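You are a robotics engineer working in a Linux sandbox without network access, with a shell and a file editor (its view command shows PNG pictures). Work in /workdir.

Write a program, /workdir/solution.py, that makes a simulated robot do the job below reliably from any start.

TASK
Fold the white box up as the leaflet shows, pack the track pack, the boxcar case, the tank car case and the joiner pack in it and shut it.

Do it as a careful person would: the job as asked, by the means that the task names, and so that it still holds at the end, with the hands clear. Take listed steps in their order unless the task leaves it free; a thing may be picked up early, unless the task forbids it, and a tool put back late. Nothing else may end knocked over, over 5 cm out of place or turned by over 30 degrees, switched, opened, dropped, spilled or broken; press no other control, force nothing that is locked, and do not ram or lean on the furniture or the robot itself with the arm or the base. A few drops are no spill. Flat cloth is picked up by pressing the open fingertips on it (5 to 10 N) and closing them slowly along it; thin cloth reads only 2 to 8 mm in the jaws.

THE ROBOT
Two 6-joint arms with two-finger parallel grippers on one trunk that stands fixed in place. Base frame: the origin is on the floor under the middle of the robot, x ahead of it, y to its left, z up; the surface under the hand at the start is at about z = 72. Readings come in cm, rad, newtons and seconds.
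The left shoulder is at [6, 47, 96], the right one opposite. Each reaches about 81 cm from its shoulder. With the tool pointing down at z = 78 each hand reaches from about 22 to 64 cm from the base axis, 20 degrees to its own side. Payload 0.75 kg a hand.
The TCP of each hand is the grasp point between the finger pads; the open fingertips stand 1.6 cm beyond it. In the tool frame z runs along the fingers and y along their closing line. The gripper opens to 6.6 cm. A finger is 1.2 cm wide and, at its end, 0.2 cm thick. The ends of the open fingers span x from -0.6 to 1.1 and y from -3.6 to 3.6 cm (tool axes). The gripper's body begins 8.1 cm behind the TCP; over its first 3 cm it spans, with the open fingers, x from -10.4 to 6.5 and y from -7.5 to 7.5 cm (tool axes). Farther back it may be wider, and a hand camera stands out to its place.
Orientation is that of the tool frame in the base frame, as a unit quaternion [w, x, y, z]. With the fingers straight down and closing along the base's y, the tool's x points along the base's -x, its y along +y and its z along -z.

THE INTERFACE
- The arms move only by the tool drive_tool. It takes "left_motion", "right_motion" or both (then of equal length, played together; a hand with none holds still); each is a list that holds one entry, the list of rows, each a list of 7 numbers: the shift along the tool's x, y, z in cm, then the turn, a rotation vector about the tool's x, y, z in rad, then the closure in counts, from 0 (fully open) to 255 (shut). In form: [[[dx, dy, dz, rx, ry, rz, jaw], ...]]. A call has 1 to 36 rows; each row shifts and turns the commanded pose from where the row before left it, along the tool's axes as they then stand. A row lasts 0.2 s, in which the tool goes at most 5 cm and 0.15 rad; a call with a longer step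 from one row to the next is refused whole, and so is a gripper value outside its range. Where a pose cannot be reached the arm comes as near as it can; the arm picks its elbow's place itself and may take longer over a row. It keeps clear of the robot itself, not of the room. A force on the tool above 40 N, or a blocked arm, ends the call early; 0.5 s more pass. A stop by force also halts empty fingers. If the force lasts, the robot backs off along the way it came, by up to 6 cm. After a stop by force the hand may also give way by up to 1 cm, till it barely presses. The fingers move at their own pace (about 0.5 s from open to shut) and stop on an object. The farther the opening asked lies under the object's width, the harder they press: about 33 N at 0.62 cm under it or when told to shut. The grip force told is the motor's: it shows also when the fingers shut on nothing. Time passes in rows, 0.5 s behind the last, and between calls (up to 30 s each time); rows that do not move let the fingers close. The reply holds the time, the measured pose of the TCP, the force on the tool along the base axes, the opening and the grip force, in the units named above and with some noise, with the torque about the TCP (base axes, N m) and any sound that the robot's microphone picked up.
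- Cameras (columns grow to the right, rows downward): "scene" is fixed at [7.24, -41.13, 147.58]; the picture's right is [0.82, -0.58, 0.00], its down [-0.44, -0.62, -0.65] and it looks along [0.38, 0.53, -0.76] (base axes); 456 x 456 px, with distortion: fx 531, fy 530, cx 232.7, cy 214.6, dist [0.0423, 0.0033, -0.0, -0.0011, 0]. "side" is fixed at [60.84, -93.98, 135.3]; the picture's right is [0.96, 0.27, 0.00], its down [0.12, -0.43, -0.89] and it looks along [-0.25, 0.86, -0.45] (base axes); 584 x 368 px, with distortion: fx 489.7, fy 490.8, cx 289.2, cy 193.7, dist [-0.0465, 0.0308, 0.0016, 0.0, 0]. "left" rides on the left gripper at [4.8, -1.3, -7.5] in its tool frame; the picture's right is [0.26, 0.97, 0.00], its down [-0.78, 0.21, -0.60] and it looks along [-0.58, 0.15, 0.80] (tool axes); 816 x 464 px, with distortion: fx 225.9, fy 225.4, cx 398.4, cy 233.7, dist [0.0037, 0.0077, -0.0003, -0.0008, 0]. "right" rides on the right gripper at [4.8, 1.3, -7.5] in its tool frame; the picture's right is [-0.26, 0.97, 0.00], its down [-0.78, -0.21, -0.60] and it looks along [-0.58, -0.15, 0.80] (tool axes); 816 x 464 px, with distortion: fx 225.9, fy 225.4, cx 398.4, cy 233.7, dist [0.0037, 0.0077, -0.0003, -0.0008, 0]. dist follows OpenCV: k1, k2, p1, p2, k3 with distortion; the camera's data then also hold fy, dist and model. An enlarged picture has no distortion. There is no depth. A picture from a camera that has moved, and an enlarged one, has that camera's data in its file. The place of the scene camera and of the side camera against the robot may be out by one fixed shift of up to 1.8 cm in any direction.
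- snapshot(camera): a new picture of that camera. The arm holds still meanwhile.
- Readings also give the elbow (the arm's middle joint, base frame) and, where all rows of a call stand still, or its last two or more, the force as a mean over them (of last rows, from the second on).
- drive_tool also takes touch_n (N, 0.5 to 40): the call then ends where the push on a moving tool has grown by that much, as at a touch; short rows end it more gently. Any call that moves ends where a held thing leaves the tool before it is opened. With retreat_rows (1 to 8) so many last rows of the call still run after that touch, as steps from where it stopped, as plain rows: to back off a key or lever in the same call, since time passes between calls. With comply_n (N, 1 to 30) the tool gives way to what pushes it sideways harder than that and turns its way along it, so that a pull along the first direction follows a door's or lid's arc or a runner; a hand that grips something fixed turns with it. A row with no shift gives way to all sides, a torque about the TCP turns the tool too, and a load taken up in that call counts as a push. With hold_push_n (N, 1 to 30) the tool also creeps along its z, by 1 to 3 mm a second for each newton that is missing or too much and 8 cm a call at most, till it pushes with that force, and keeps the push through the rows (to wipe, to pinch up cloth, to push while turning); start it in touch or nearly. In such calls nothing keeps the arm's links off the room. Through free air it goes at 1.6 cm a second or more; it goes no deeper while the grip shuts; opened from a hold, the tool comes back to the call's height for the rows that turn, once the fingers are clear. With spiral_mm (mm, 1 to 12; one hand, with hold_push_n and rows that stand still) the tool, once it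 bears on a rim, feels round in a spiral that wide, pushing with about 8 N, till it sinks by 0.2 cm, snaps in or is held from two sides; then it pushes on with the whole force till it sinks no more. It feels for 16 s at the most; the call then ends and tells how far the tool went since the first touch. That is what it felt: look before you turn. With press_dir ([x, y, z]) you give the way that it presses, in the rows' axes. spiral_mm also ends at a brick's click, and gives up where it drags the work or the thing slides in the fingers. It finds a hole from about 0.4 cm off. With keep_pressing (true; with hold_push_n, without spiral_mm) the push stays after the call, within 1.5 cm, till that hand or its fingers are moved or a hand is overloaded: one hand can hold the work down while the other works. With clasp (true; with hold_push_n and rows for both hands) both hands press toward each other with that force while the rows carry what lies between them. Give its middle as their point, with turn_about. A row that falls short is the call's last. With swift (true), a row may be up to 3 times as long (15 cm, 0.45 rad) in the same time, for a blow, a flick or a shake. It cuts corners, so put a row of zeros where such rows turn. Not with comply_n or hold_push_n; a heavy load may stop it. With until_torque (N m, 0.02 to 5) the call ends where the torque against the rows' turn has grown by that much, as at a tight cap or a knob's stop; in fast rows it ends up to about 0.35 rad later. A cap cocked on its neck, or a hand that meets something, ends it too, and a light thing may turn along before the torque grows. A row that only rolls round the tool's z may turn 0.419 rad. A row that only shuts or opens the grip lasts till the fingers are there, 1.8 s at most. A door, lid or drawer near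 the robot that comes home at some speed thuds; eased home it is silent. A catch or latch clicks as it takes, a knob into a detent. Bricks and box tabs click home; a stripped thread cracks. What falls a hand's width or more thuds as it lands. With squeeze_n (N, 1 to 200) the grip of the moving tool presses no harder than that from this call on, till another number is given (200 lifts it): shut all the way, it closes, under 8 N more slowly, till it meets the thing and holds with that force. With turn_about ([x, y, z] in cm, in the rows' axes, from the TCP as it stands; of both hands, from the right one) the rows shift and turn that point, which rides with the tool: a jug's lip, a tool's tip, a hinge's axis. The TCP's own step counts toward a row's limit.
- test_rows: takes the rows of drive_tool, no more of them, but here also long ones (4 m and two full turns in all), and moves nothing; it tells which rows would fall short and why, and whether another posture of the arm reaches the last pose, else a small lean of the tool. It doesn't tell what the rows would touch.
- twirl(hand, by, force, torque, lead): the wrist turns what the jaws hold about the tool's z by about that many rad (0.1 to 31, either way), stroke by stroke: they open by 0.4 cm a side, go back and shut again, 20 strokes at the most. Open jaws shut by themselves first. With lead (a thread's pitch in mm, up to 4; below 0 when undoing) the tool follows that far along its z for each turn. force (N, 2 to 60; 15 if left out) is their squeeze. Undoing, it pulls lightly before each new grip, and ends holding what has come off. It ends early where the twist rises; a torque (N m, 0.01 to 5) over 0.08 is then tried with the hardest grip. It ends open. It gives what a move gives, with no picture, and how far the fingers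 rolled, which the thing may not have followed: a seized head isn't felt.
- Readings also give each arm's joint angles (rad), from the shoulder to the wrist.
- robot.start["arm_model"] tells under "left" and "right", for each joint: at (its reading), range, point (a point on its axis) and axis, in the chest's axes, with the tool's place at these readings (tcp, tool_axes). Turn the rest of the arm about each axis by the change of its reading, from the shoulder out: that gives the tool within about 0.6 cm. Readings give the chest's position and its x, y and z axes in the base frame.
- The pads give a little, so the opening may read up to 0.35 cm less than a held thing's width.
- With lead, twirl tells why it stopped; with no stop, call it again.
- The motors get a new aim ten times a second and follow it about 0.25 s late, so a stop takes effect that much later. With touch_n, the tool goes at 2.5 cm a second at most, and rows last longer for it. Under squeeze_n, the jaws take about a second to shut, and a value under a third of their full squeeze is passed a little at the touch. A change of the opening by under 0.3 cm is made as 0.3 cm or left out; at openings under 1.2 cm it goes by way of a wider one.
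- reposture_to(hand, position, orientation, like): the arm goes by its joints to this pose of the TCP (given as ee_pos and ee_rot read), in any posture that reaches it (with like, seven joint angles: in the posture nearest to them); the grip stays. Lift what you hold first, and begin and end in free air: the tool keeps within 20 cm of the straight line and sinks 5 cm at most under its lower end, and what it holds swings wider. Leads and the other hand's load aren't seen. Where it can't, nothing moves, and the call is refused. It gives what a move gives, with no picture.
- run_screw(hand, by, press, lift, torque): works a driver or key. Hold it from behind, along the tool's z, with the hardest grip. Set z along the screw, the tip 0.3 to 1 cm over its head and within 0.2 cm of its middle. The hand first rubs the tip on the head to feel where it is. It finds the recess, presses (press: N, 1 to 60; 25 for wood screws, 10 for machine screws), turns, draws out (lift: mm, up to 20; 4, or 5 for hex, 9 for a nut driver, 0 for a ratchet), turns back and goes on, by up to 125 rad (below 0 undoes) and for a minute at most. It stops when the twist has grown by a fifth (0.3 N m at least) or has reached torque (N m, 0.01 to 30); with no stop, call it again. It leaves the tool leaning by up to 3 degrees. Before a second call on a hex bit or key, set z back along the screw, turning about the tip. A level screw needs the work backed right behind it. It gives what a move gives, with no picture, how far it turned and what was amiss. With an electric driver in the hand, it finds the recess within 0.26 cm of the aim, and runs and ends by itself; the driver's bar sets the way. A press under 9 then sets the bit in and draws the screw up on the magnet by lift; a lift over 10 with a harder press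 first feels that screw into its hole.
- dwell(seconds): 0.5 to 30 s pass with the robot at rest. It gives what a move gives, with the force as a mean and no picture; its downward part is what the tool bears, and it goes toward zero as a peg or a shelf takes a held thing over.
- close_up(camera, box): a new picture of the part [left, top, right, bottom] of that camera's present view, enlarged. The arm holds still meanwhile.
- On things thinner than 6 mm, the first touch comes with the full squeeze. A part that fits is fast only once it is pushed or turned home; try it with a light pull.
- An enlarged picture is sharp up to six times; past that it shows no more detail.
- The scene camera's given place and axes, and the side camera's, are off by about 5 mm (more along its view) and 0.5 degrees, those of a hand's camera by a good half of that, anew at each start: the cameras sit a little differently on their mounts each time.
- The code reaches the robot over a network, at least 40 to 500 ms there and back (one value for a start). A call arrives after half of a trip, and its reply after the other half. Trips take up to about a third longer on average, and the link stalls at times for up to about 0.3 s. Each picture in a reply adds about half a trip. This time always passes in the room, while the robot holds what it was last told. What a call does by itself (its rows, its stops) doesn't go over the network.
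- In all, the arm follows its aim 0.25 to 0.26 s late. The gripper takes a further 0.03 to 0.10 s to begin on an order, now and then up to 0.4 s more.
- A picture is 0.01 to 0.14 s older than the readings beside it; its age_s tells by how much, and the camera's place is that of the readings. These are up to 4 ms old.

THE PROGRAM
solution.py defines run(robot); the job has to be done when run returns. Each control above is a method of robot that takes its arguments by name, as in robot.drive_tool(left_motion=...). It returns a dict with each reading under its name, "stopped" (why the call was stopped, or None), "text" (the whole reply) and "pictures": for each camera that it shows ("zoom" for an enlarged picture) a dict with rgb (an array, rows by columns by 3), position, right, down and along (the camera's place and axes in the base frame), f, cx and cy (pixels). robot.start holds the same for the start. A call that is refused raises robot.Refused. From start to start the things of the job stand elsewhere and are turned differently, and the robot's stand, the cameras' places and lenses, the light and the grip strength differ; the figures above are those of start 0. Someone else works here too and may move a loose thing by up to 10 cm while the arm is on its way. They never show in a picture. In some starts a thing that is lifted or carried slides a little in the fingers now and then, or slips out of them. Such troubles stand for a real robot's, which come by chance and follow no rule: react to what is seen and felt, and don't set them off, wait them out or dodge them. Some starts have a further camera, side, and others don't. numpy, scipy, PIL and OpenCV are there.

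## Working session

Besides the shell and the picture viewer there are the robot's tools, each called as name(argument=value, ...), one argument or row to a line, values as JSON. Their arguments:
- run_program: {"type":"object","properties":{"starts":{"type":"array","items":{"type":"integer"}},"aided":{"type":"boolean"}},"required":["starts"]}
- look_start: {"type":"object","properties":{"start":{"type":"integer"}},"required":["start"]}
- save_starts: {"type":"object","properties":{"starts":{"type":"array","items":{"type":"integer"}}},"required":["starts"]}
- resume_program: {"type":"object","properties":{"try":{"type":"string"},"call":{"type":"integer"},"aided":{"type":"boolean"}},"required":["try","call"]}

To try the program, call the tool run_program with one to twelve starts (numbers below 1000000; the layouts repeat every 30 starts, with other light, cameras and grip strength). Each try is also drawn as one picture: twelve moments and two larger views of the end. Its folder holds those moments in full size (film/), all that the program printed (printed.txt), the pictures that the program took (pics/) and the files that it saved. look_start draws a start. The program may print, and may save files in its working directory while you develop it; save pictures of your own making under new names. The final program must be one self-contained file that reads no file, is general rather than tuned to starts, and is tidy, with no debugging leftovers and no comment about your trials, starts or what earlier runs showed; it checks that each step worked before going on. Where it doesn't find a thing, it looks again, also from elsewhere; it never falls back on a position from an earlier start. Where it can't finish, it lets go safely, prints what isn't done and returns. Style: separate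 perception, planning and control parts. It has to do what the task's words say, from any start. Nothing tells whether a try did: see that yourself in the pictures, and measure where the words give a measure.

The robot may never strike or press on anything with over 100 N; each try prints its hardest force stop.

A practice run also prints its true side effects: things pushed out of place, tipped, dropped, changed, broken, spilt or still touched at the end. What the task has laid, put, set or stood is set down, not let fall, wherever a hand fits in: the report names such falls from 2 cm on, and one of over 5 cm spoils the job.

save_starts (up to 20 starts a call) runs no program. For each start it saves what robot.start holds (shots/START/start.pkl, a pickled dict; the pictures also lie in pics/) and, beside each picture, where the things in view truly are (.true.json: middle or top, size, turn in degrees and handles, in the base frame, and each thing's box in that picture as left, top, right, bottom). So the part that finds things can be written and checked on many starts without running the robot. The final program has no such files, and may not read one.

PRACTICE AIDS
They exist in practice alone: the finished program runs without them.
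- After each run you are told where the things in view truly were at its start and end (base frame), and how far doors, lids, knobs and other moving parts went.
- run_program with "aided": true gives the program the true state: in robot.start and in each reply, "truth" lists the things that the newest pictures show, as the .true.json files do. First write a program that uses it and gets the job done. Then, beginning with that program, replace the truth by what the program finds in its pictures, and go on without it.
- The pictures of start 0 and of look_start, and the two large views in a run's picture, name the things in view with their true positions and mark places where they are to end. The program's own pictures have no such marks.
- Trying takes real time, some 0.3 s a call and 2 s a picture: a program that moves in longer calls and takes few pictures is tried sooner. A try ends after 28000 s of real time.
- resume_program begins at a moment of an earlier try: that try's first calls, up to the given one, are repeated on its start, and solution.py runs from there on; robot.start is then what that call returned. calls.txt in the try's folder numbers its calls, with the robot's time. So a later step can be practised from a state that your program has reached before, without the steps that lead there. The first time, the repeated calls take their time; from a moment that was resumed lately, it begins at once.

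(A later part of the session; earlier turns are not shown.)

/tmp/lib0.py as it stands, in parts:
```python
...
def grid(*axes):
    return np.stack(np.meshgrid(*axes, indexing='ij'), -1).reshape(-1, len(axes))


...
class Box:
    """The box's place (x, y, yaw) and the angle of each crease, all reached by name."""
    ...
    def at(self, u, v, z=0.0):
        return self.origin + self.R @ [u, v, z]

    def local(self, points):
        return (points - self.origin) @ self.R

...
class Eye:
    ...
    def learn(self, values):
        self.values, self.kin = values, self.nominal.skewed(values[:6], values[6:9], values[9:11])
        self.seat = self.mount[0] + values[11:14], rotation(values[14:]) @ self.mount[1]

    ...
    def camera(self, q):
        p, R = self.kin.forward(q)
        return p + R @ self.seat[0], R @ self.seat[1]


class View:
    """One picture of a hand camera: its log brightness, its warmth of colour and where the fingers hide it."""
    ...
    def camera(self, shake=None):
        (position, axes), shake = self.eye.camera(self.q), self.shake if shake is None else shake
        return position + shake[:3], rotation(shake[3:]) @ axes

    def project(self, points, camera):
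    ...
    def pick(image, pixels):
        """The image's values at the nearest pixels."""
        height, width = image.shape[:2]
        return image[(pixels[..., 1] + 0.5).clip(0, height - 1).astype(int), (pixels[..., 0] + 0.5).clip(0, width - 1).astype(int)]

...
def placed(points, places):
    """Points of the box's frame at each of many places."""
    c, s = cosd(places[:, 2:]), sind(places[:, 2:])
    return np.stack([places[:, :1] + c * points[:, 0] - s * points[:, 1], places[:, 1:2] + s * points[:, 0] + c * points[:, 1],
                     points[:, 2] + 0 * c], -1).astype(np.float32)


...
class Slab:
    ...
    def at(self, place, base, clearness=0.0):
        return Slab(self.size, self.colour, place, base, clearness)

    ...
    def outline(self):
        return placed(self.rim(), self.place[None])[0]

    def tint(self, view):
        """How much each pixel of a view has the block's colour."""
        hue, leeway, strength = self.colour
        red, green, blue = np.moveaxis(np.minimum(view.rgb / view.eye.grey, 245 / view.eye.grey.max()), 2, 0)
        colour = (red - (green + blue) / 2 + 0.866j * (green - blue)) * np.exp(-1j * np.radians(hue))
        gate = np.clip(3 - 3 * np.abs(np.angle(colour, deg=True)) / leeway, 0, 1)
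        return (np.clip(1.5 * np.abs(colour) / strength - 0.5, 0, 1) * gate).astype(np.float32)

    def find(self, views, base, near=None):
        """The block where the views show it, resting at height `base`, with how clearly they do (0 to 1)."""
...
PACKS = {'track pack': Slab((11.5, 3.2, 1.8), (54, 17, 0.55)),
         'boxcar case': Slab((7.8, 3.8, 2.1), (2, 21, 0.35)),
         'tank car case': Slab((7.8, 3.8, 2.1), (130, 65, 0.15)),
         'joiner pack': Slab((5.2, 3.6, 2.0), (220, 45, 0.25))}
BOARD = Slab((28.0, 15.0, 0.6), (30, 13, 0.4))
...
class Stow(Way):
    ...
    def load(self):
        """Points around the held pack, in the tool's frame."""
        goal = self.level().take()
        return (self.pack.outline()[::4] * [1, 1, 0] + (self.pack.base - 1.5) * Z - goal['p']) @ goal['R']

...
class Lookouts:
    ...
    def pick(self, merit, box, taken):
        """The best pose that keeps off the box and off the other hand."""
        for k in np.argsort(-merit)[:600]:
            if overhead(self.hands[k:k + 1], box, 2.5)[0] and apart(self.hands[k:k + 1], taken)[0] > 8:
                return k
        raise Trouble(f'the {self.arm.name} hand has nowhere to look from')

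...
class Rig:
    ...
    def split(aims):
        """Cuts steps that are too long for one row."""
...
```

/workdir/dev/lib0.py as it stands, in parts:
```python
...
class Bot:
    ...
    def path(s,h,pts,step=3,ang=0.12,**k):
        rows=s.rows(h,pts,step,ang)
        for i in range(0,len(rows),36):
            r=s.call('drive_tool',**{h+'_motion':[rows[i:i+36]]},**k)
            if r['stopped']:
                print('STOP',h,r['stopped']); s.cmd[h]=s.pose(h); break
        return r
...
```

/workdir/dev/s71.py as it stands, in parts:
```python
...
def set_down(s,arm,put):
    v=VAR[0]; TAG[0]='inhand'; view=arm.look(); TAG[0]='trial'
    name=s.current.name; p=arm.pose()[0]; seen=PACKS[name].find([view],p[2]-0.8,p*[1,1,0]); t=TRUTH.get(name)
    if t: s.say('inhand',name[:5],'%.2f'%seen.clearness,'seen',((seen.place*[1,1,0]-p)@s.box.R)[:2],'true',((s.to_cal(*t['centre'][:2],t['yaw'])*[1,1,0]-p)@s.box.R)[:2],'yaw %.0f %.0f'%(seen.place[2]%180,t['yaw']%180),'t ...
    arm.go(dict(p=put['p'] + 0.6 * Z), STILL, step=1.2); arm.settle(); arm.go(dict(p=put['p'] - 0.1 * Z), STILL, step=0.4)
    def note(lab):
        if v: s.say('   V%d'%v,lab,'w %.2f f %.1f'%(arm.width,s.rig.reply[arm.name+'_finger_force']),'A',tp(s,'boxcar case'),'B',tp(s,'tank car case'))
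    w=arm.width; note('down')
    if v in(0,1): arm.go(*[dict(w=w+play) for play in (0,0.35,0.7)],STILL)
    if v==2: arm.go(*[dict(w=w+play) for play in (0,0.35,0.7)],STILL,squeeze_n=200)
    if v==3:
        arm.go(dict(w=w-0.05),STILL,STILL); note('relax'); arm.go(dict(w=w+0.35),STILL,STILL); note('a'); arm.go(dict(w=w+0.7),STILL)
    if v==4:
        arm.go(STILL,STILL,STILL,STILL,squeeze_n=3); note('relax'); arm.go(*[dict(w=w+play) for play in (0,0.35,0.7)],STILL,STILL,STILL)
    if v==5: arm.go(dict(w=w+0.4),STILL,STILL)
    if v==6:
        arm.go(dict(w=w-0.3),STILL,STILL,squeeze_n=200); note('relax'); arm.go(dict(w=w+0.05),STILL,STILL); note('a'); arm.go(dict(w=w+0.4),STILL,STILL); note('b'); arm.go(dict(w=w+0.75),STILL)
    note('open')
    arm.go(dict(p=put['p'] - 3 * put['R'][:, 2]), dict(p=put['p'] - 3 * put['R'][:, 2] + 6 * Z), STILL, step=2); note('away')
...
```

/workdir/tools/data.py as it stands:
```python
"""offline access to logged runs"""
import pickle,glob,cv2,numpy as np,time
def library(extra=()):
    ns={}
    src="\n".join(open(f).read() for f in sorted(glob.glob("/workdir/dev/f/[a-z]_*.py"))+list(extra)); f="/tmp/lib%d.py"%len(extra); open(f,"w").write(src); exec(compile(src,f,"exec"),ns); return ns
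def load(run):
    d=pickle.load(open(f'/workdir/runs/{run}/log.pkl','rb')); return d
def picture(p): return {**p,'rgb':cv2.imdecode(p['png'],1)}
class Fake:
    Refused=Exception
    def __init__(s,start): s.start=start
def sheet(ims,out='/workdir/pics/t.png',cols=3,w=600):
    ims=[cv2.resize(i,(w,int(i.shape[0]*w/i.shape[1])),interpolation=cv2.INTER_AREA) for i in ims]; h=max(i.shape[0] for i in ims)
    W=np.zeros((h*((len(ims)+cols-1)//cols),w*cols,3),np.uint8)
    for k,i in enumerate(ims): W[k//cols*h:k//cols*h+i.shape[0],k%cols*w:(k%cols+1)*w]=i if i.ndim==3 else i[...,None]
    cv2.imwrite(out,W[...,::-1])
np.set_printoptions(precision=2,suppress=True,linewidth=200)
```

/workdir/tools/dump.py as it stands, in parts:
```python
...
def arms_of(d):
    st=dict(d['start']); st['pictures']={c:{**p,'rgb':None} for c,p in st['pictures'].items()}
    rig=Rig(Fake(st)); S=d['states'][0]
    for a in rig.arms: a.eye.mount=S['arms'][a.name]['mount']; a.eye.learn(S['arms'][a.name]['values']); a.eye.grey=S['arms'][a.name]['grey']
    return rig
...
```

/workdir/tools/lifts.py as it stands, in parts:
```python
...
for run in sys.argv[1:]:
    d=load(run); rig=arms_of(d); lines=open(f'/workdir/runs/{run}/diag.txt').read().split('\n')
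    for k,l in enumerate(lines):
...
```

```bash
cd /workdir && cat tools/dump.py; cat tools/shots.py; grep -H "spot" runs/067_*/diag.txt runs/066_*/diag.txt | grep -E "tank|UNSEEN" | sed 's/runs\///; s/\/diag.txt//' | cut -c1-150 | head -130
```

```text
"""dump.py run first last : calibrated fingertip in the box frame, force, width"""
import sys; sys.path.insert(0,'/workdir/tools')
from data import *
import re
L=library(); globals().update(L)
def arms_of(d):
    st=dict(d['start']); st['pictures']={c:{**p,'rgb':None} for c,p in st['pictures'].items()}
    rig=Rig(Fake(st)); S=d['states'][0]
    for a in rig.arms: a.eye.mount=S['arms'][a.name]['mount']; a.eye.learn(S['arms'][a.name]['values']); a.eye.grey=S['arms'][a.name]['grey']
    return rig
def box_at(d,n):
    c=[o for o in d['obs'] if o['n1']<=n and (o['got'] or o['true'])]
    s=(c[-1]['got'] or c[-1]['true']) if c else d['states'][0]['box']
    return Box(s['x'],s['y'],s['yaw'],s)
def dump(run,idx,d=None):
    d=d or load(run); rig=arms_of(d); box=box_at(d,idx[0]); print(run,'box',box.place)
    for i in idx:
        l=d['log'][i-1]; r=l['reply']
        if 't' not in r: continue
        rig.reply=r
        for a in rig.arms:
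            if a.name+'_motion' not in l['args'] and l['name']=='drive_tool': continue
            p,R=a.pose(); z=R[:,2]@box.R; n=len(l['args'].get(a.name+'_motion',[[]])[0])
            note=r['stopped'] or ''
            m=re.search(r'[^.]*out of reach[^\n]*',r['text']); note+=m[0][:200] if m else ''
            print(i,a.name[0],'r%d'%n,box.local(p).round(2),'lean %.0f %.0f'%tuple(np.degrees(np.arcsin(z[:2]))),'F',(np.array(r[a.name+'_force'])@box.R).round(),'w',r[a.name+'_grip_width'],r[a.name+'_finger_force'],l['args'].get('squeeze_n',''),note[:230],''.join(re.findall('heard.*',r['text'])))
if __name__=='__main__':
    dump(sys.argv[1],range(int(sys.argv[2]),int(sys.argv[3])+1))
"""shots.py run n1 n2 ... : the snapshots nearest after these calls"""
import sys; sys.path.insert(0,'/workdir/tools')
from data import *
ims=[]; d=None
for a in sys.argv[1:]:
    if not a.isdigit(): d=load(a); continue
    i=next(i for i in range(int(a)-1,len(d['log'])) if d['log'][i]['name']=='snapshot')
    im=picture(list(d['log'][i]['pics'].values())[0])['rgb'].copy(); cv2.putText(im,str(i+1),(10,30),0,1,(0,255,0),2); ims.append(im)
sheet(ims,cols=3,w=560)
067_start20:#82 t344 spot tank   2 0.72 0.6  [56.7 -9.7 67.5] err [ 0.  -0.1 -0.4] z [72.6, 74.7] tilt 0
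067_start20:#92 t379 spot tank   2 0.81 0.6  [56.8 -9.7 68.5] err [ 0.1 -0.1  0.6] z [72.6, 74.7] tilt 0
067_start20:#152 t508 spot tank   1 1.00 0.6  [56.7 -9.7 67.4] err [ 0.1 -0.1 -0.5] z [72.6, 74.7] tilt 0
067_start20:#156 t513 spot tank   1 0.99 0.6  [56.8 -9.7 66.9] err [ 0.1 -0.2 -1. ] z [72.6, 74.7] tilt 0
067_start21:#62 t294 spot tank   2 0.68 0.6  [ 52.   -5.7 -68.2] err [-0.  -0.1 -0.3] z [72.6, 74.7] tilt 0
067_start24:#65 t295 spot tank   2 1.00 0.6  [ 58.6 -24.7 -85.5] err [0.2 0.1 1.8] z [72.6, 74.7] tilt 0
067_start24:#125 t399 spot tank   1 0.99 0.6  [ 58.6 -24.6 -88.4] err [ 0.2  0.2 -1.1] z [72.6, 74.7] tilt 0
067_start24:#129 t402 spot tank   1 0.93 0.6  [ 58.6 -24.7 -84.7] err [0.2 0.1 2.5] z [72.6, 74.7] tilt 0
067_start24:#152 t444 spot tank   1 0.56 0.16  [-4.3 -2. ] err [ 2.  -0.2  1.5] z [72.0, 74.1] tilt 0
067_start24:#159 t457 spot tank   1 0.72 0.16  [-4.4 -0.3] err [ 0.3 -0.2 -1.5] z [72.0, 74.1] tilt 0
067_start24:#163 t461 spot tank   1 0.43 0.16  [-4.3 -0.2] err [ 0.2 -0.2  2.5] z [72.0, 74.1] tilt 0
067_start24:#186 t491 spot tank   1 0.56 0.16  [-3.2 -1.7] err [ 1.9 -0.2 -0.1] z [72.0, 74.1] tilt 0
067_start24:#193 t505 spot tank   1 0.67 0.16  [-3.2  0.1] err [ 0.1 -0.1 -2.4] z [72.0, 74.1] tilt 0
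067_start24:#197 t508 spot tank   1 0.46 0.16  [-3.3 -0. ] err [ 0.2 -0.2  3.1] z [72.0, 74.1] tilt 0
067_start24:#219 t538 spot tank   1 0.62 0.16  [-2.5 -0.1] err [ 0.2 -0.2 -3.4] z [72.0, 74.1] tilt 0
067_start24:#223 t542 spot tank   1 0.95 0.16  [-2.4 -0. ] err [ 0.1 -0.1 -1.4] z [72.0, 74.1] tilt 0
067_start24:#244 t570 spot tank   1 0.84 0.16  [-1.7 -0. ] err [ 0.1 -0.2 -1.7] z [72.0, 74.1] tilt 0
067_start24:#248 t574 spot tank   1 0.63 0.16  [-1.6 -0.1] err [ 0.2 -0.1 -0.7] z [72.0, 74.1] tilt 0
067_start24:#271 t608 spot tank   1 0.74 0.16  [-0.8  0.2] err [ 0.2 -0.1 -1.6] z [72.0, 74.1] tilt 0
067_start24:#275 t611 spot tank   1 0.86 0.16  [-0.8  0.2] err [ 0.2 -0.1  0.7] z [72.0, 74.1] tilt 0
067_start26:#59 t265 spot tank   2 0.98 0.6  [ 58.2 -22.1 -78.8] err [-0.1 -0.1  0.2] z [72.6, 74.7] tilt 0
067_start26:#119 t410 spot tank   1 0.56 0.6  [ 58.3 -22.3 -79.5] err [-0.  -0.3 -0.5] z [72.6, 74.7] tilt 0
067_start26:#123 t414 spot tank   1 0.66 0.6  [ 58.1 -22.3 -79.5] err [-0.2 -0.2 -0.5] z [72.6, 74.7] tilt 0
067_start26:#148 t466 spot tank  UNSEEN 1 0.89 0.16  [-4.8  0.1] err [-0.1 -0.1 -0. ] z [72.0, 74.1] tilt 0
067_start26:#155 t481 spot tank  UNSEEN 1 0.66 0.16  [-4.8  0.1] err [-0.1 -0.2 -0.5] z [72.0, 74.1] tilt 0
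067_start26:#162 t496 spot tank   1 0.35 0.16  [-5.1 -0.1] err [ 0.1 -0.4  3.5] z [72.0, 74.1] tilt 0
067_start26:#166 t500 spot tank  UNSEEN 1 0.35 0.16  [-5.1 -0.1] err [ 0.1 -0.4  3.5] z [72.0, 74.1] tilt 0
067_start71:#80 t332 spot board UNSEEN 2 0.48 0.0  [39.8 -2.8 25.5] err [-2.   2.6 88. ] z [72.0, 72.6] tilt 0
067_start71:#91 t361 spot tank   2 0.66 0.6  [ 44.6  -3.9 -69. ] err [-0.2 -0.1 -2.5] z [72.6, 74.7] tilt 0
067_start71:#95 t371 spot tank   2 0.70 0.6  [ 44.6  -4.  -67.5] err [-0.2 -0.2 -1. ] z [72.6, 74.7] tilt 0
067_start71:#128 t446 spot tank   1 0.83 0.6  [ 44.7  -3.9 -64.5] err [-0.2 -0.1  2. ] z [72.6, 74.7] tilt 0
067_start71:#132 t450 spot tank   1 0.82 0.6  [ 44.7  -3.9 -66.8] err [-0.2 -0.1 -0.2] z [72.6, 74.7] tilt 0
067_start74:#84 t313 spot tank   2 1.00 0.6  [48.  -5.7 68.5] err [-0.3 -0.2 -0.2] z [72.6, 74.7] tilt 0
067_start74:#114 t400 spot tank   2 0.87 0.6  [47.8 -6.1 69.5] err [-0.2 -0.1 -1.2] z [72.6, 74.7] tilt 0
067_start74:#145 t486 spot tank   2 0.97 0.6  [47.9 -6.2 69.8] err [-0.2 -0.2 -0.8] z [72.6, 74.7] tilt 0
067_start74:#149 t494 spot tank   2 0.85 0.6  [47.6 -6.2 70. ] err [-0.4 -0.3 -0.7] z [72.6, 74.7] tilt 0
067_start74:#181 t553 spot tank   1 1.00 0.6  [47.9 -6.2 70. ] err [-0.1 -0.2 -0.7] z [72.6, 74.7] tilt 0
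067_start74:#185 t557 spot tank   1 1.00 0.6  [47.9 -6.2 69.9] err [-0.1 -0.2 -0.8] z [72.6, 74.7] tilt 0
067_start76:#58 t245 spot tank   2 0.99 0.6  [49.3 -7.1 87. ] err [ 0.2 -0.2  2.3] z [72.6, 74.7] tilt 0
067_start76:#185 t478 spot tank   1 1.00 0.6  [49.3 -7.1 85.3] err [ 0.2 -0.1  0.5] z [72.6, 74.7] tilt 0
067_start76:#189 t481 spot tank   1 0.95 0.6  [49.4 -7.  85.7] err [ 0.3 -0.1  0.9] z [72.6, 74.7] tilt 0
067_start77:#63 t271 spot tank   2 0.71 0.6  [ 53.5 -11.8   1.2] err [-0.1 -0.1 -1.9] z [72.6, 74.7] tilt 0
067_start77:#97 t354 spot tank   1 0.82 0.6  [ 53.6 -11.8   3.5] err [-0.  -0.1  0.5] z [72.6, 74.7] tilt 0
067_start77:#104 t366 spot tank   1 0.99 0.6  [ 53.5 -11.7   5.7] err [-0.1 -0.1  2.7] z [72.6, 74.7] tilt 0
067_start77:#108 t370 spot tank   1 1.00 0.6  [ 53.5 -11.8   4.7] err [-0.1 -0.1  1.7] z [72.6, 74.7] tilt 0
067_start82:#81 t320 spot tank   2 1.00 0.6  [48.4 -8.2 71.2] err [-0.2 -0.1 -0.8] z [72.6, 74.7] tilt 0
067_start82:#105 t397 spot board UNSEEN 2 0.44 0.0  [ 51.6  -9.1 -14. ] err [-0.4  0.2 89. ] z [72.0, 72.6] tilt 0
067_start82:#115 t418 spot tank   2 1.00 0.6  [48.3 -8.5 72.7] err [-0.2 -0.  -0.3] z [72.6, 74.7] tilt 0
067_start82:#119 t428 spot tank   2 0.85 0.6  [48.2 -8.6 71.5] err [-0.3 -0.1 -1.5] z [72.6, 74.7] tilt 0
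067_start82:#152 t500 spot tank   1 0.87 0.6  [48.2 -8.6 71. ] err [-0.3 -0.2 -2.1] z [72.6, 74.7] tilt 0
067_start82:#156 t504 spot tank   1 1.00 0.6  [48.1 -8.7 72.7] err [-0.4 -0.3 -0.3] z [72.6, 74.7] tilt 0
067_start89:#82 t314 spot tank   2 0.97 0.6  [ 44.3 -10.6  50. ] err [ 0.2 -0.3  1.9] z [72.6, 74.7] tilt 0
067_start89:#86 t321 spot tank   2 1.00 0.6  [ 44.4 -10.5  49. ] err [ 0.3 -0.2  0.9] z [72.6, 74.7] tilt 0
067_start89:#118 t393 spot tank   1 0.75 0.6  [ 44.3 -10.5  50.3] err [ 0.2 -0.2  2.3] z [72.6, 74.7] tilt 0
067_start89:#121 t396 spot tank   1 0.73 0.6  [ 44.3 -10.4  49.7] err [ 0.2 -0.   1.6] z [72.6, 74.7] tilt 0
066_start65:#130 t441 spot board UNSEEN 2 0.44 0.0  [41.3 -8.  24.5] err [ -0.1  -0.1 -89.6] z [72.0, 72.6] tilt 0
066_start65:#139 t468 spot tank   2 0.99 0.6  [ 44.5  -6.6 -70.5] err [-0.1 -0.1 -0.6] z [72.6, 74.7] tilt 0
066_start65:#796 t2388 spot tank   2 0.76 0.6  [ 44.3  -6.7 -69.5] err [-0.2 -0.2  0.4] z [72.6, 74.7] tilt 0
066_start65:#826 t2455 spot tank   2 1.00 0.6  [ 44.5  -6.7 -69.6] err [-0.1 -0.1  0.2] z [72.6, 74.7] tilt 0
066_start65:#830 t2481 spot tank   1 0.70 0.6  [ 44.4  -6.3 -68.6] err [-0.2  0.2  1.2] z [72.6, 74.7] tilt 0
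066_start65:#854 t2529 spot tank   3 0.89 0.16  [ 4.  -2.8] err [0.  0.  0.4] z [72.2, 74.3] tilt 0
066_start65:#879 t2608 spot tank   3 0.89 0.16  [ 4.  -2.8] err [0.  0.  0.4] z [72.2, 74.3] tilt 0
066_start65:#909 t2696 spot tank   3 0.63 0.16  [ 6.  -3.3] err [-0.1  0.1  0.6] z [72.2, 74.3] tilt 0
066_start65:#937 t2782 spot tank   3 0.73 0.16  [ 5.9 -3.3] err [-0.1  0.   0.9] z [72.2, 74.3] tilt 0
066_start68:#89 t420 spot tank   2 1.00 0.6  [ 52.  -19.4  65.5] err [-0.1 -0.  -0.8] z [72.6, 74.7] tilt 0
066_start68:#691 t2392 spot tank   2 0.93 0.6  [ 52.  -19.4  67.4] err [-0.1 -0.   1.1] z [72.6, 74.7] tilt 0
066_start68:#721 t2513 spot tank   2 0.95 0.6  [ 52.  -19.5  66.4] err [-0.1 -0.1  0.1] z [72.6, 74.7] tilt 0
066_start68:#750 t2585 spot tank   2 1.00 0.6  [ 52.1 -19.3  65. ] err [-0.   0.1 -1.3] z [72.6, 74.7] tilt 0
066_start68:#780 t2665 spot tank   2 1.00 0.6  [ 51.9 -19.5  66.2] err [-0.2 -0.1 -0.1] z [72.6, 74.7] tilt 0
066_start68:#783 t2679 spot tank   1 1.00 0.6  [ 52.  -19.5  65.9] err [-0.1 -0.1 -0.4] z [72.6, 74.7] tilt 0
066_start68:#806 t2729 spot tank   3 0.89 0.16  [ 4.4 -2. ] err [-0.1 -0.   0.7] z [72.2, 74.3] tilt 0
066_start68:#833 t2796 spot tank   3 0.68 0.16  [ 4.4 -1.9] err [-0.1 -0.   0.7] z [72.2, 74.3] tilt 0
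066_start72:#742 t2182 spot tank   2 1.00 0.6  [ 48.3 -16.8  -6.1] err [-0.2 -0.  -0.5] z [72.6, 74.7] tilt 0
066_start72:#764 t2255 spot tank   2 0.99 0.6  [ 48.3 -16.8  -6. ] err [-0.2 -0.1 -0.4] z [72.6, 74.7] tilt 0
066_start72:#793 t2326 spot tank   2 0.95 0.6  [ 48.4 -16.6  -5. ] err [-0.1  0.   0.6] z [72.6, 74.7] tilt 0
066_start72:#796 t2342 spot tank   1 0.93 0.6  [ 48.2 -16.7  -5.5] err [-0.2 -0.   0.1] z [72.6, 74.7] tilt 0
066_start72:#820 t2384 spot tank   3 0.84 0.16  [ 4.1 -1.9] err [-0.1 -0.1 -0.4] z [72.2, 74.3] tilt 0
066_start72:#844 t2445 spot tank   3 0.84 0.16  [ 4.1 -1.9] err [-0.1 -0.1 -0.4] z [72.2, 74.3] tilt 0
066_start72:#874 t2509 spot tank   3 0.73 0.16  [ 4.4 -1.7] err [-0.2 -0.1  0.6] z [72.2, 74.3] tilt 0
066_start72:#907 t2598 spot tank   3 0.68 0.16  [ 4.5 -1.8] err [ 0.   0.  -0.9] z [72.2, 74.3] tilt 0
066_start76:#1064 t3121 spot tank   2 0.97 0.6  [49.2 -7.2 84.8] err [ 0.2 -0.2  0.1] z [72.6, 74.7] tilt 0
066_start76:#1091 t3178 spot tank   2 0.94 0.6  [49.2 -7.2 85.5] err [ 0.2 -0.2  0.8] z [72.6, 74.7] tilt 0
066_start76:#1118 t3242 spot tank   2 1.00 0.6  [49.3 -7.1 86.5] err [ 0.3 -0.1  1.8] z [72.6, 74.7] tilt 0
066_start76:#1120 t3250 spot tank   1 1.00 0.6  [49.3 -7.1 86.5] err [ 0.3 -0.1  1.8] z [72.6, 74.7] tilt 0
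066_start76:#1142 t3289 spot tank   2 1.00 0.6  [ 46.   -4.5 -73.1] err [ 0.3 -0.2  0.2] z [72.6, 74.7] tilt 0
066_start76:#1147 t3316 spot tank   1 0.93 0.6  [ 45.8  -4.4 -73.1] err [ 0.  -0.1  0.2] z [72.6, 74.7] tilt 0
066_start76:#1169 t3364 spot tank   3 1.00 0.16  [ 4.2 -2. ] err [ 0.1 -0.2  0.8] z [72.2, 74.3] tilt 0
066_start76:#1183 t3410 spot tank   3 1.00 0.16  [ 4.2 -2. ] err [ 0.1 -0.2  0.8] z [72.2, 74.3] tilt 0
066_start76:#1205 t3460 spot tank   3 1.00 0.16  [ 4.2 -2. ] err [ 0.1 -0.2  0.8] z [72.2, 74.3] tilt 0
066_start76:#1236 t3537 spot tank   3 0.93 0.16  [ 4.2 -2.1] err [ 0.1 -0.3  0.8] z [72.2, 74.3] tilt 0
066_start77:#1326 t3978 spot tank   2 1.00 0.6  [ 53.5 -11.7   3.5] err [-0.2 -0.1  0.4] z [72.6, 74.7] tilt 0
066_start77:#1357 t4050 spot tank   2 1.00 0.6  [ 53.4 -11.7   4.5] err [-0.2 -0.1  1.4] z [72.6, 74.7] tilt 0
066_start77:#1386 t4098 spot tank   2 1.00 0.6  [ 53.5 -11.7   3.4] err [-0.1 -0.1  0.3] z [72.6, 74.7] tilt 0
066_start77:#1417 t4166 spot tank   2 0.99 0.6  [ 53.4 -11.7   3. ] err [-0.2 -0.1 -0.1] z [72.6, 74.7] tilt 0
066_start77:#1420 t4182 spot tank   1 0.64 0.6  [ 53.4 -11.8   0. ] err [-0.2 -0.2 -3.1] z [72.6, 74.7] tilt 0
066_start77:#1444 t4226 spot tank   3 0.67 0.16  [ 4.2 -2.2] err [-0.   0.  -2.6] z [72.2, 74.3] tilt 0
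066_start77:#1464 t4282 spot tank   2 0.73 0.16  [ 4.2 -2.2] err [ 0.  -0.  -0.1] z [72.2, 74.3] tilt 0
066_start77:#1487 t4340 spot tank   2 0.73 0.16  [ 4.2 -2.2] err [ 0.  -0.  -0.1] z [72.2, 74.3] tilt 0
066_start77:#1517 t4407 spot tank   3 0.93 0.16  [ 3.9 -2.2] err [0.  0.  1.9] z [72.2, 74.3] tilt 0
066_start82:#81 t308 spot tank   2 1.00 0.6  [48.7 -7.1 69.2] err [-0.1 -0.1 -0.8] z [72.6, 74.7] tilt 0
066_start82:#111 t406 spot tank   2 1.00 0.6  [48.7 -7.3 70.5] err [-0.3 -0.1  0.5] z [72.6, 74.7] tilt 0
066_start82:#140 t502 spot tank   2 0.98 0.6  [48.8 -7.6 70.7] err [-0.3 -0.1  0.7] z [72.6, 74.7] tilt 0
066_start82:#832 t2535 spot tank   2 1.00 0.6  [48.8 -7.6 70.1] err [-0.3 -0.1  0.1] z [72.6, 74.7] tilt 0
066_start82:#859 t2597 spot tank   2 1.00 0.6  [48.7 -7.6 70.8] err [-0.3 -0.1  0.8] z [72.6, 74.7] tilt 0
066_start82:#888 t2677 spot tank   2 1.00 0.6  [48.9 -7.8 69.9] err [-0.2 -0.3 -0.2] z [72.6, 74.7] tilt 0
066_start82:#891 t2704 spot tank   1 1.00 0.6  [48.8 -7.6 70. ] err [-0.3 -0.1 -0. ] z [72.6, 74.7] tilt 0
066_start82:#913 t2748 spot tank   2 1.00 0.6  [ 42.7  -5.9 -64.4] err [-0.1 -0.1 -0.4] z [72.6, 74.7] tilt 0
066_start82:#918 t2778 spot tank   1 0.79 0.6  [ 42.4  -5.6 -64.4] err [-0.5  0.2 -0.4] z [72.6, 74.7] tilt 0
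066_start82:#940 t2830 spot tank   3 0.74 0.16  [ 4.  -2.5] err [-0.1  0.1  0.8] z [72.2, 74.3] tilt 0
066_start82:#953 t2873 spot tank   3 0.74 0.16  [ 4.  -2.5] err [-0.1  0.1  0.8] z [72.2, 74.3] tilt 0
066_start82:#965 t2905 spot tank   3 0.74 0.16  [ 4.  -2.5] err [-0.1  0.1  0.8] z [72.2, 74.3] tilt 0
066_start82:#989 t2985 spot tank   2 0.72 0.16  [ 4.1 -2.5] err [-0.   0.1 -0.5] z [72.2, 74.3] tilt 0
066_start82:#1012 t3056 spot tank   2 0.72 0.16  [ 4.1 -2.5] err [-0.   0.1 -0.5] z [72.2, 74.3] tilt 0
066_start82:#1040 t3130 spot tank   3 1.00 0.16  [ 4.2 -2.6] err [-0.1  0.1  0.3] z [72.2, 74.3] tilt 0
066_start88:#665 t2398 spot tank   2 1.00 0.6  [ 43.7 -21.1 -85. ] err [-0.3 -0.1 -0.9] z [72.6, 74.7] tilt 0
066_start88:#693 t2471 spot tank   2 0.98 0.6  [ 43.7 -21.  -84.8] err [-0.3 -0.  -0.8] z [72.6, 74.7] tilt 0
066_start88:#723 t2545 spot tank   2 1.00 0.6  [ 43.8 -21.1 -84.7] err [-0.2 -0.1 -0.6] z [72.6, 74.7] tilt 0
066_start88:#725 t2552 spot tank   1 0.80 0.6  [ 43.6 -21.2 -84.7] err [-0.3 -0.2 -0.6] z [72.6, 74.7] tilt 0
066_start88:#750 t2614 spot tank   3 0.91 0.16  [ 4.4 -2.4] err [-0.2 -0.1 -0.5] z [72.2, 74.3] tilt 0
066_start88:#781 t2705 spot tank   3 0.64 0.16  [ 4.4 -2.4] err [-0.1 -0.  -1. ] z [72.2, 74.3] tilt 0
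```

```bash
cd /workdir && cat > tools/spots.py <<'EOF'
"""re-run logged pack searches with the present code"""
import sys; sys.path.insert(0,'/workdir/tools')
from dump import *
def cases(run,names=None):
    d=load(run); rig=arms_of(d)
    for S in d.get('spots',[]):
        if names and S['name'] not in names or not S['true']: continue
        for a in rig.arms: A=S['arms'][a.name]; a.eye.learn(A['values']); a.eye.grey=A['grey']
        idx=[i for i in range(S['n']) if d['log'][i]['name']=='snapshot'][-S['count']:]; views=[]
        for i in idx:
            l=d['log'][i]; h=l['args']['camera']; last=next(e['reply'] for e in d['log'][i::-1] if 't' in e['reply'])
            views.append(View(picture(l['pics'][h]),getattr(rig,h).eye,last[h+'_grip_width']))
        t,c=S['gauge']; T=S['true']; p=np.r_[Box(*c).at(*Box(*t).local(np.array([*T['centre'][:2],0.])))[:2],T['yaw']+c[2]-t[2]]
        if T['foot_top_z'][0]<71: continue
        yield S,views,p,round(T['foot_top_z'][0]-72,1)
if __name__=='__main__':
    rows=[]
    for run in sys.argv[2:]:
        for S,views,p,base in cases(run,[k for k in [*PACKS,'board'] if k[:2] in sys.argv[1].split(',') or k[:3] in sys.argv[1].split(',')]):
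            name=S['name']
            if name=='board': f=BOARD.find(views,0.0); p=p+90*Z
            else:
                place=PACKS[name].find(views,0.3,S['near']).place; f=PACKS[name].find(views,base,place)
            e=f.place-p; e[2]=(e[2]+90)%180-90
            rows.append((run,S['n'],name,len(views),base,f.clearness,*e))
    for name in sorted({r[2] for r in rows}):
        for single in True,False:
            R=np.array([r[5:] for r in rows if r[2]==name and (r[3]==1)==single])
            if not len(R): continue
            ok=R[:,0]>0.3; d=np.hypot(R[:,1],R[:,2])
            print(name,'single' if single else 'multi',len(R),'unseen',(~ok).sum(),'clear',np.percentile(R[:,0],[0,10,50]),'err',np.percentile(d[ok],[50,90,100]),'yaw',np.percentile(abs(R[ok,3]),[50,90,100]))
    for r in rows:
        if r[5]<0.45 and r[2]!='board' or np.hypot(r[6],r[7])>0.6 or abs(r[8])>4: print(*r[:5],np.array(r[5:]))
EOF
R=$(cd runs; ls -d 066_* 067_* | while read r; do [ -f $r/log.pkl ] && echo $r; done); echo $R; time OMP_NUM_THREADS=1 python3 tools/spots.py tan,tra,box,joi $R
```

```text
066_start65 066_start68 066_start72 066_start76 066_start77 066_start82 066_start88 067_start20 067_start21 067_start24 067_start26 067_start71 067_start74 067_start76 067_start77 067_start82 067_start89
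boxcar case single 43 unseen 0 clear [0.69 0.75 0.92] err [0.23 0.34 0.51] yaw [1.   2.25 4.25]
boxcar case multi 77 unseen 0 clear [0.32 0.67 0.95] err [0.18 0.37 2.69] yaw [ 0.55  2.11 89.14]
joiner pack single 19 unseen 0 clear [0.48 0.71 1.  ] err [0.21 0.61 1.26] yaw [0.82 2.3  4.2 ]
joiner pack multi 74 unseen 0 clear [0.36 0.89 1.  ] err [0.2  0.48 1.02] yaw [0.67 1.6  7.2 ]
tank car case single 44 unseen 2 clear [0.23 0.43 0.82] err [0.28 0.48 2.04] yaw [0.67 2.02 4.17]
tank car case multi 73 unseen 1 clear [0.02 0.66 0.97] err [0.19 0.35 1.1 ] yaw [0.66 1.53 2.58]
track pack single 11 unseen 0 clear [0.55 0.58 0.74] err [0.21 0.34 0.4 ] yaw [0.6  1.03 1.04]
track pack multi 74 unseen 4 clear [0.   0.59 0.81] err [0.17 0.35 0.7 ] yaw [0.56 1.7  3.2 ]
066_start65 879 track pack 3 0.2 [  0.    -9.53  -2.49 -26.61]
066_start65 879 tank car case 3 0.2 [  0.02 -26.58 -27.6   86.39]
066_start72 844 boxcar case 3 0.2 [ 0.32 -1.71 -2.08 89.14]
066_start76 1183 track pack 3 0.2 [ 0.34  0.54 -0.44 -3.2 ]
066_start76 1183 boxcar case 3 0.2 [ 0.71  0.2   1.04 -1.53]
066_start76 1187 joiner pack 2 0.6 [0.52 0.95 0.37 1.3 ]
066_start76 1189 joiner pack 1 0.6 [0.74 0.73 0.56 1.05]
066_start76 1209 joiner pack 2 0.6 [ 0.36  0.07  0.23 -7.2 ]
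066_start76 1214 joiner pack 1 0.6 [ 0.48  0.78 -0.99  4.2 ]
066_start76 1236 joiner pack 3 0.2 [ 0.41 -0.44  0.53  3.14]
066_start77 1487 track pack 2 0.2 [ 0.38 -0.06 -0.07 -2.08]
066_start77 1487 boxcar case 2 0.2 [0.67 0.76 0.01 2.42]
066_start77 1487 tank car case 2 0.2 [ 0.55  0.03  0.93 -1.08]
066_start82 909 boxcar case 3 0.2 [ 0.71 -0.1   1.07 -1.54]
066_start82 953 track pack 3 0.2 [  0.09  -1.31  -7.   -19.26]
066_start82 953 boxcar case 3 0.2 [ 0.41 -0.09  1.12 -0.54]
066_start82 953 tank car case 3 0.2 [ 0.61 -0.12  1.09 -0.54]
066_start82 965 track pack 3 0.2 [  0.19  -3.79  -4.39 -89.24]
066_start82 1012 track pack 2 0.2 [  0.21   0.97   3.38 -29.54]
067_start24 97 boxcar case 1 0.2 [0.81 0.08 0.01 4.25]
067_start24 152 tank car case 1 0.0 [ 0.57  2.03 -0.22  0.47]
067_start24 163 tank car case 1 0.0 [ 0.42  0.3  -0.18  3.  ]
067_start24 186 tank car case 1 0.0 [ 0.57  1.99 -0.17  0.89]
067_start24 197 tank car case 1 0.0 [ 0.45  0.28 -0.24  4.17]
067_start26 148 tank car case 1 0.0 [ 0.36  0.33 -0.26 -0.5 ]
067_start26 155 tank car case 1 0.0 [ 0.28 -0.08 -0.02 -4.5 ]
067_start26 162 tank car case 1 0.0 [ 0.36  0.21 -0.32  1.5 ]
067_start26 166 tank car case 1 0.0 [ 0.23  0.15 -0.49  8.67]
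real	2m26.725s
user	2m18.440s
sys	0m4.094s
```

```bash
cd /workdir && cat > /tmp/px.py <<'EOF'
import sys; sys.path.insert(0,'/workdir/tools')
from spots import *
ims=[]
for run,ns in (('067_start26',(119,148,155)),('067_start24',(152,163,186))):
  for S,views,p,base in cases(run,['tank car case']):
    if S['n'] not in ns: continue
    v=views[0]; sl=PACKS['tank car case'].at(p,base); pts=placed(grid(np.linspace(-3.3,3.3,7),[-1,0,1],[sl.top]),p[None])[0]; px=v.project(pts,v.camera())
    print(run,S['n'],'grey',v.eye.grey,'free',v.pick(v.free,px).mean()); print(v.pick(v.rgb,px)[1::3].tolist(), v.pick(sl.tint(v),px)[1::3])
    im=v.rgb.copy(); im[~v.free]=im[~v.free]//2+[100,0,100]
    for q in v.project(sl.outline(),v.camera()): cv2.circle(im,tuple(int(x) for x in q),1,(255,255,0),-1)
    ims.append(im)
sheet(ims,cols=3,w=560)
EOF
OMP_NUM_THREADS=1 python3 /tmp/px.py
```

```text
067_start26 119 grey [134.  129.  120.5] free 1.0
[[237, 229, 216], [166, 153, 137], [239, 231, 218], [237, 229, 216], [232, 224, 211], [135, 127, 117], [146, 167, 139]] [0. 0. 0. 0. 0. 0. 1.]
067_start26 148 grey [134.  129.  120.5] free 0.6190476190476191
[[211, 208, 194], [35, 32, 26], [214, 205, 195], [210, 201, 189], [171, 163, 152], [33, 30, 25], [129, 128, 118]] [0. 0. 0. 0. 0. 0. 0.]
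067_start26 155 grey [134.  129.  120.5] free 0.6190476190476191
[[199, 200, 185], [34, 31, 24], [210, 202, 191], [206, 196, 185], [168, 160, 150], [28, 25, 20], [126, 125, 115]] [0.09 0.   0.   0.   0.   0.   0.  ]
067_start24 152 grey [176. 154. 131.] free 0.5714285714285714
[[237, 208, 178], [198, 176, 153], [236, 208, 175], [232, 203, 170], [50, 37, 22], [166, 144, 123], [31, 60, 31]] [0. 0. 0. 0. 0. 0. 1.]
067_start24 163 grey [176. 154. 131.] free 0.47619047619047616
[[253, 221, 187], [209, 185, 156], [223, 194, 164], [92, 82, 72], [23, 18, 13], [95, 85, 74], [22, 48, 24]] [0. 0. 0. 0. 0. 0. 1.]
067_start24 186 grey [176. 154. 131.] free 0.5714285714285714
[[230, 202, 172], [190, 168, 145], [228, 199, 169], [229, 199, 168], [55, 42, 27], [172, 150, 127], [29, 57, 28]] [0. 0. 0. 0. 0. 0. 1.]
```

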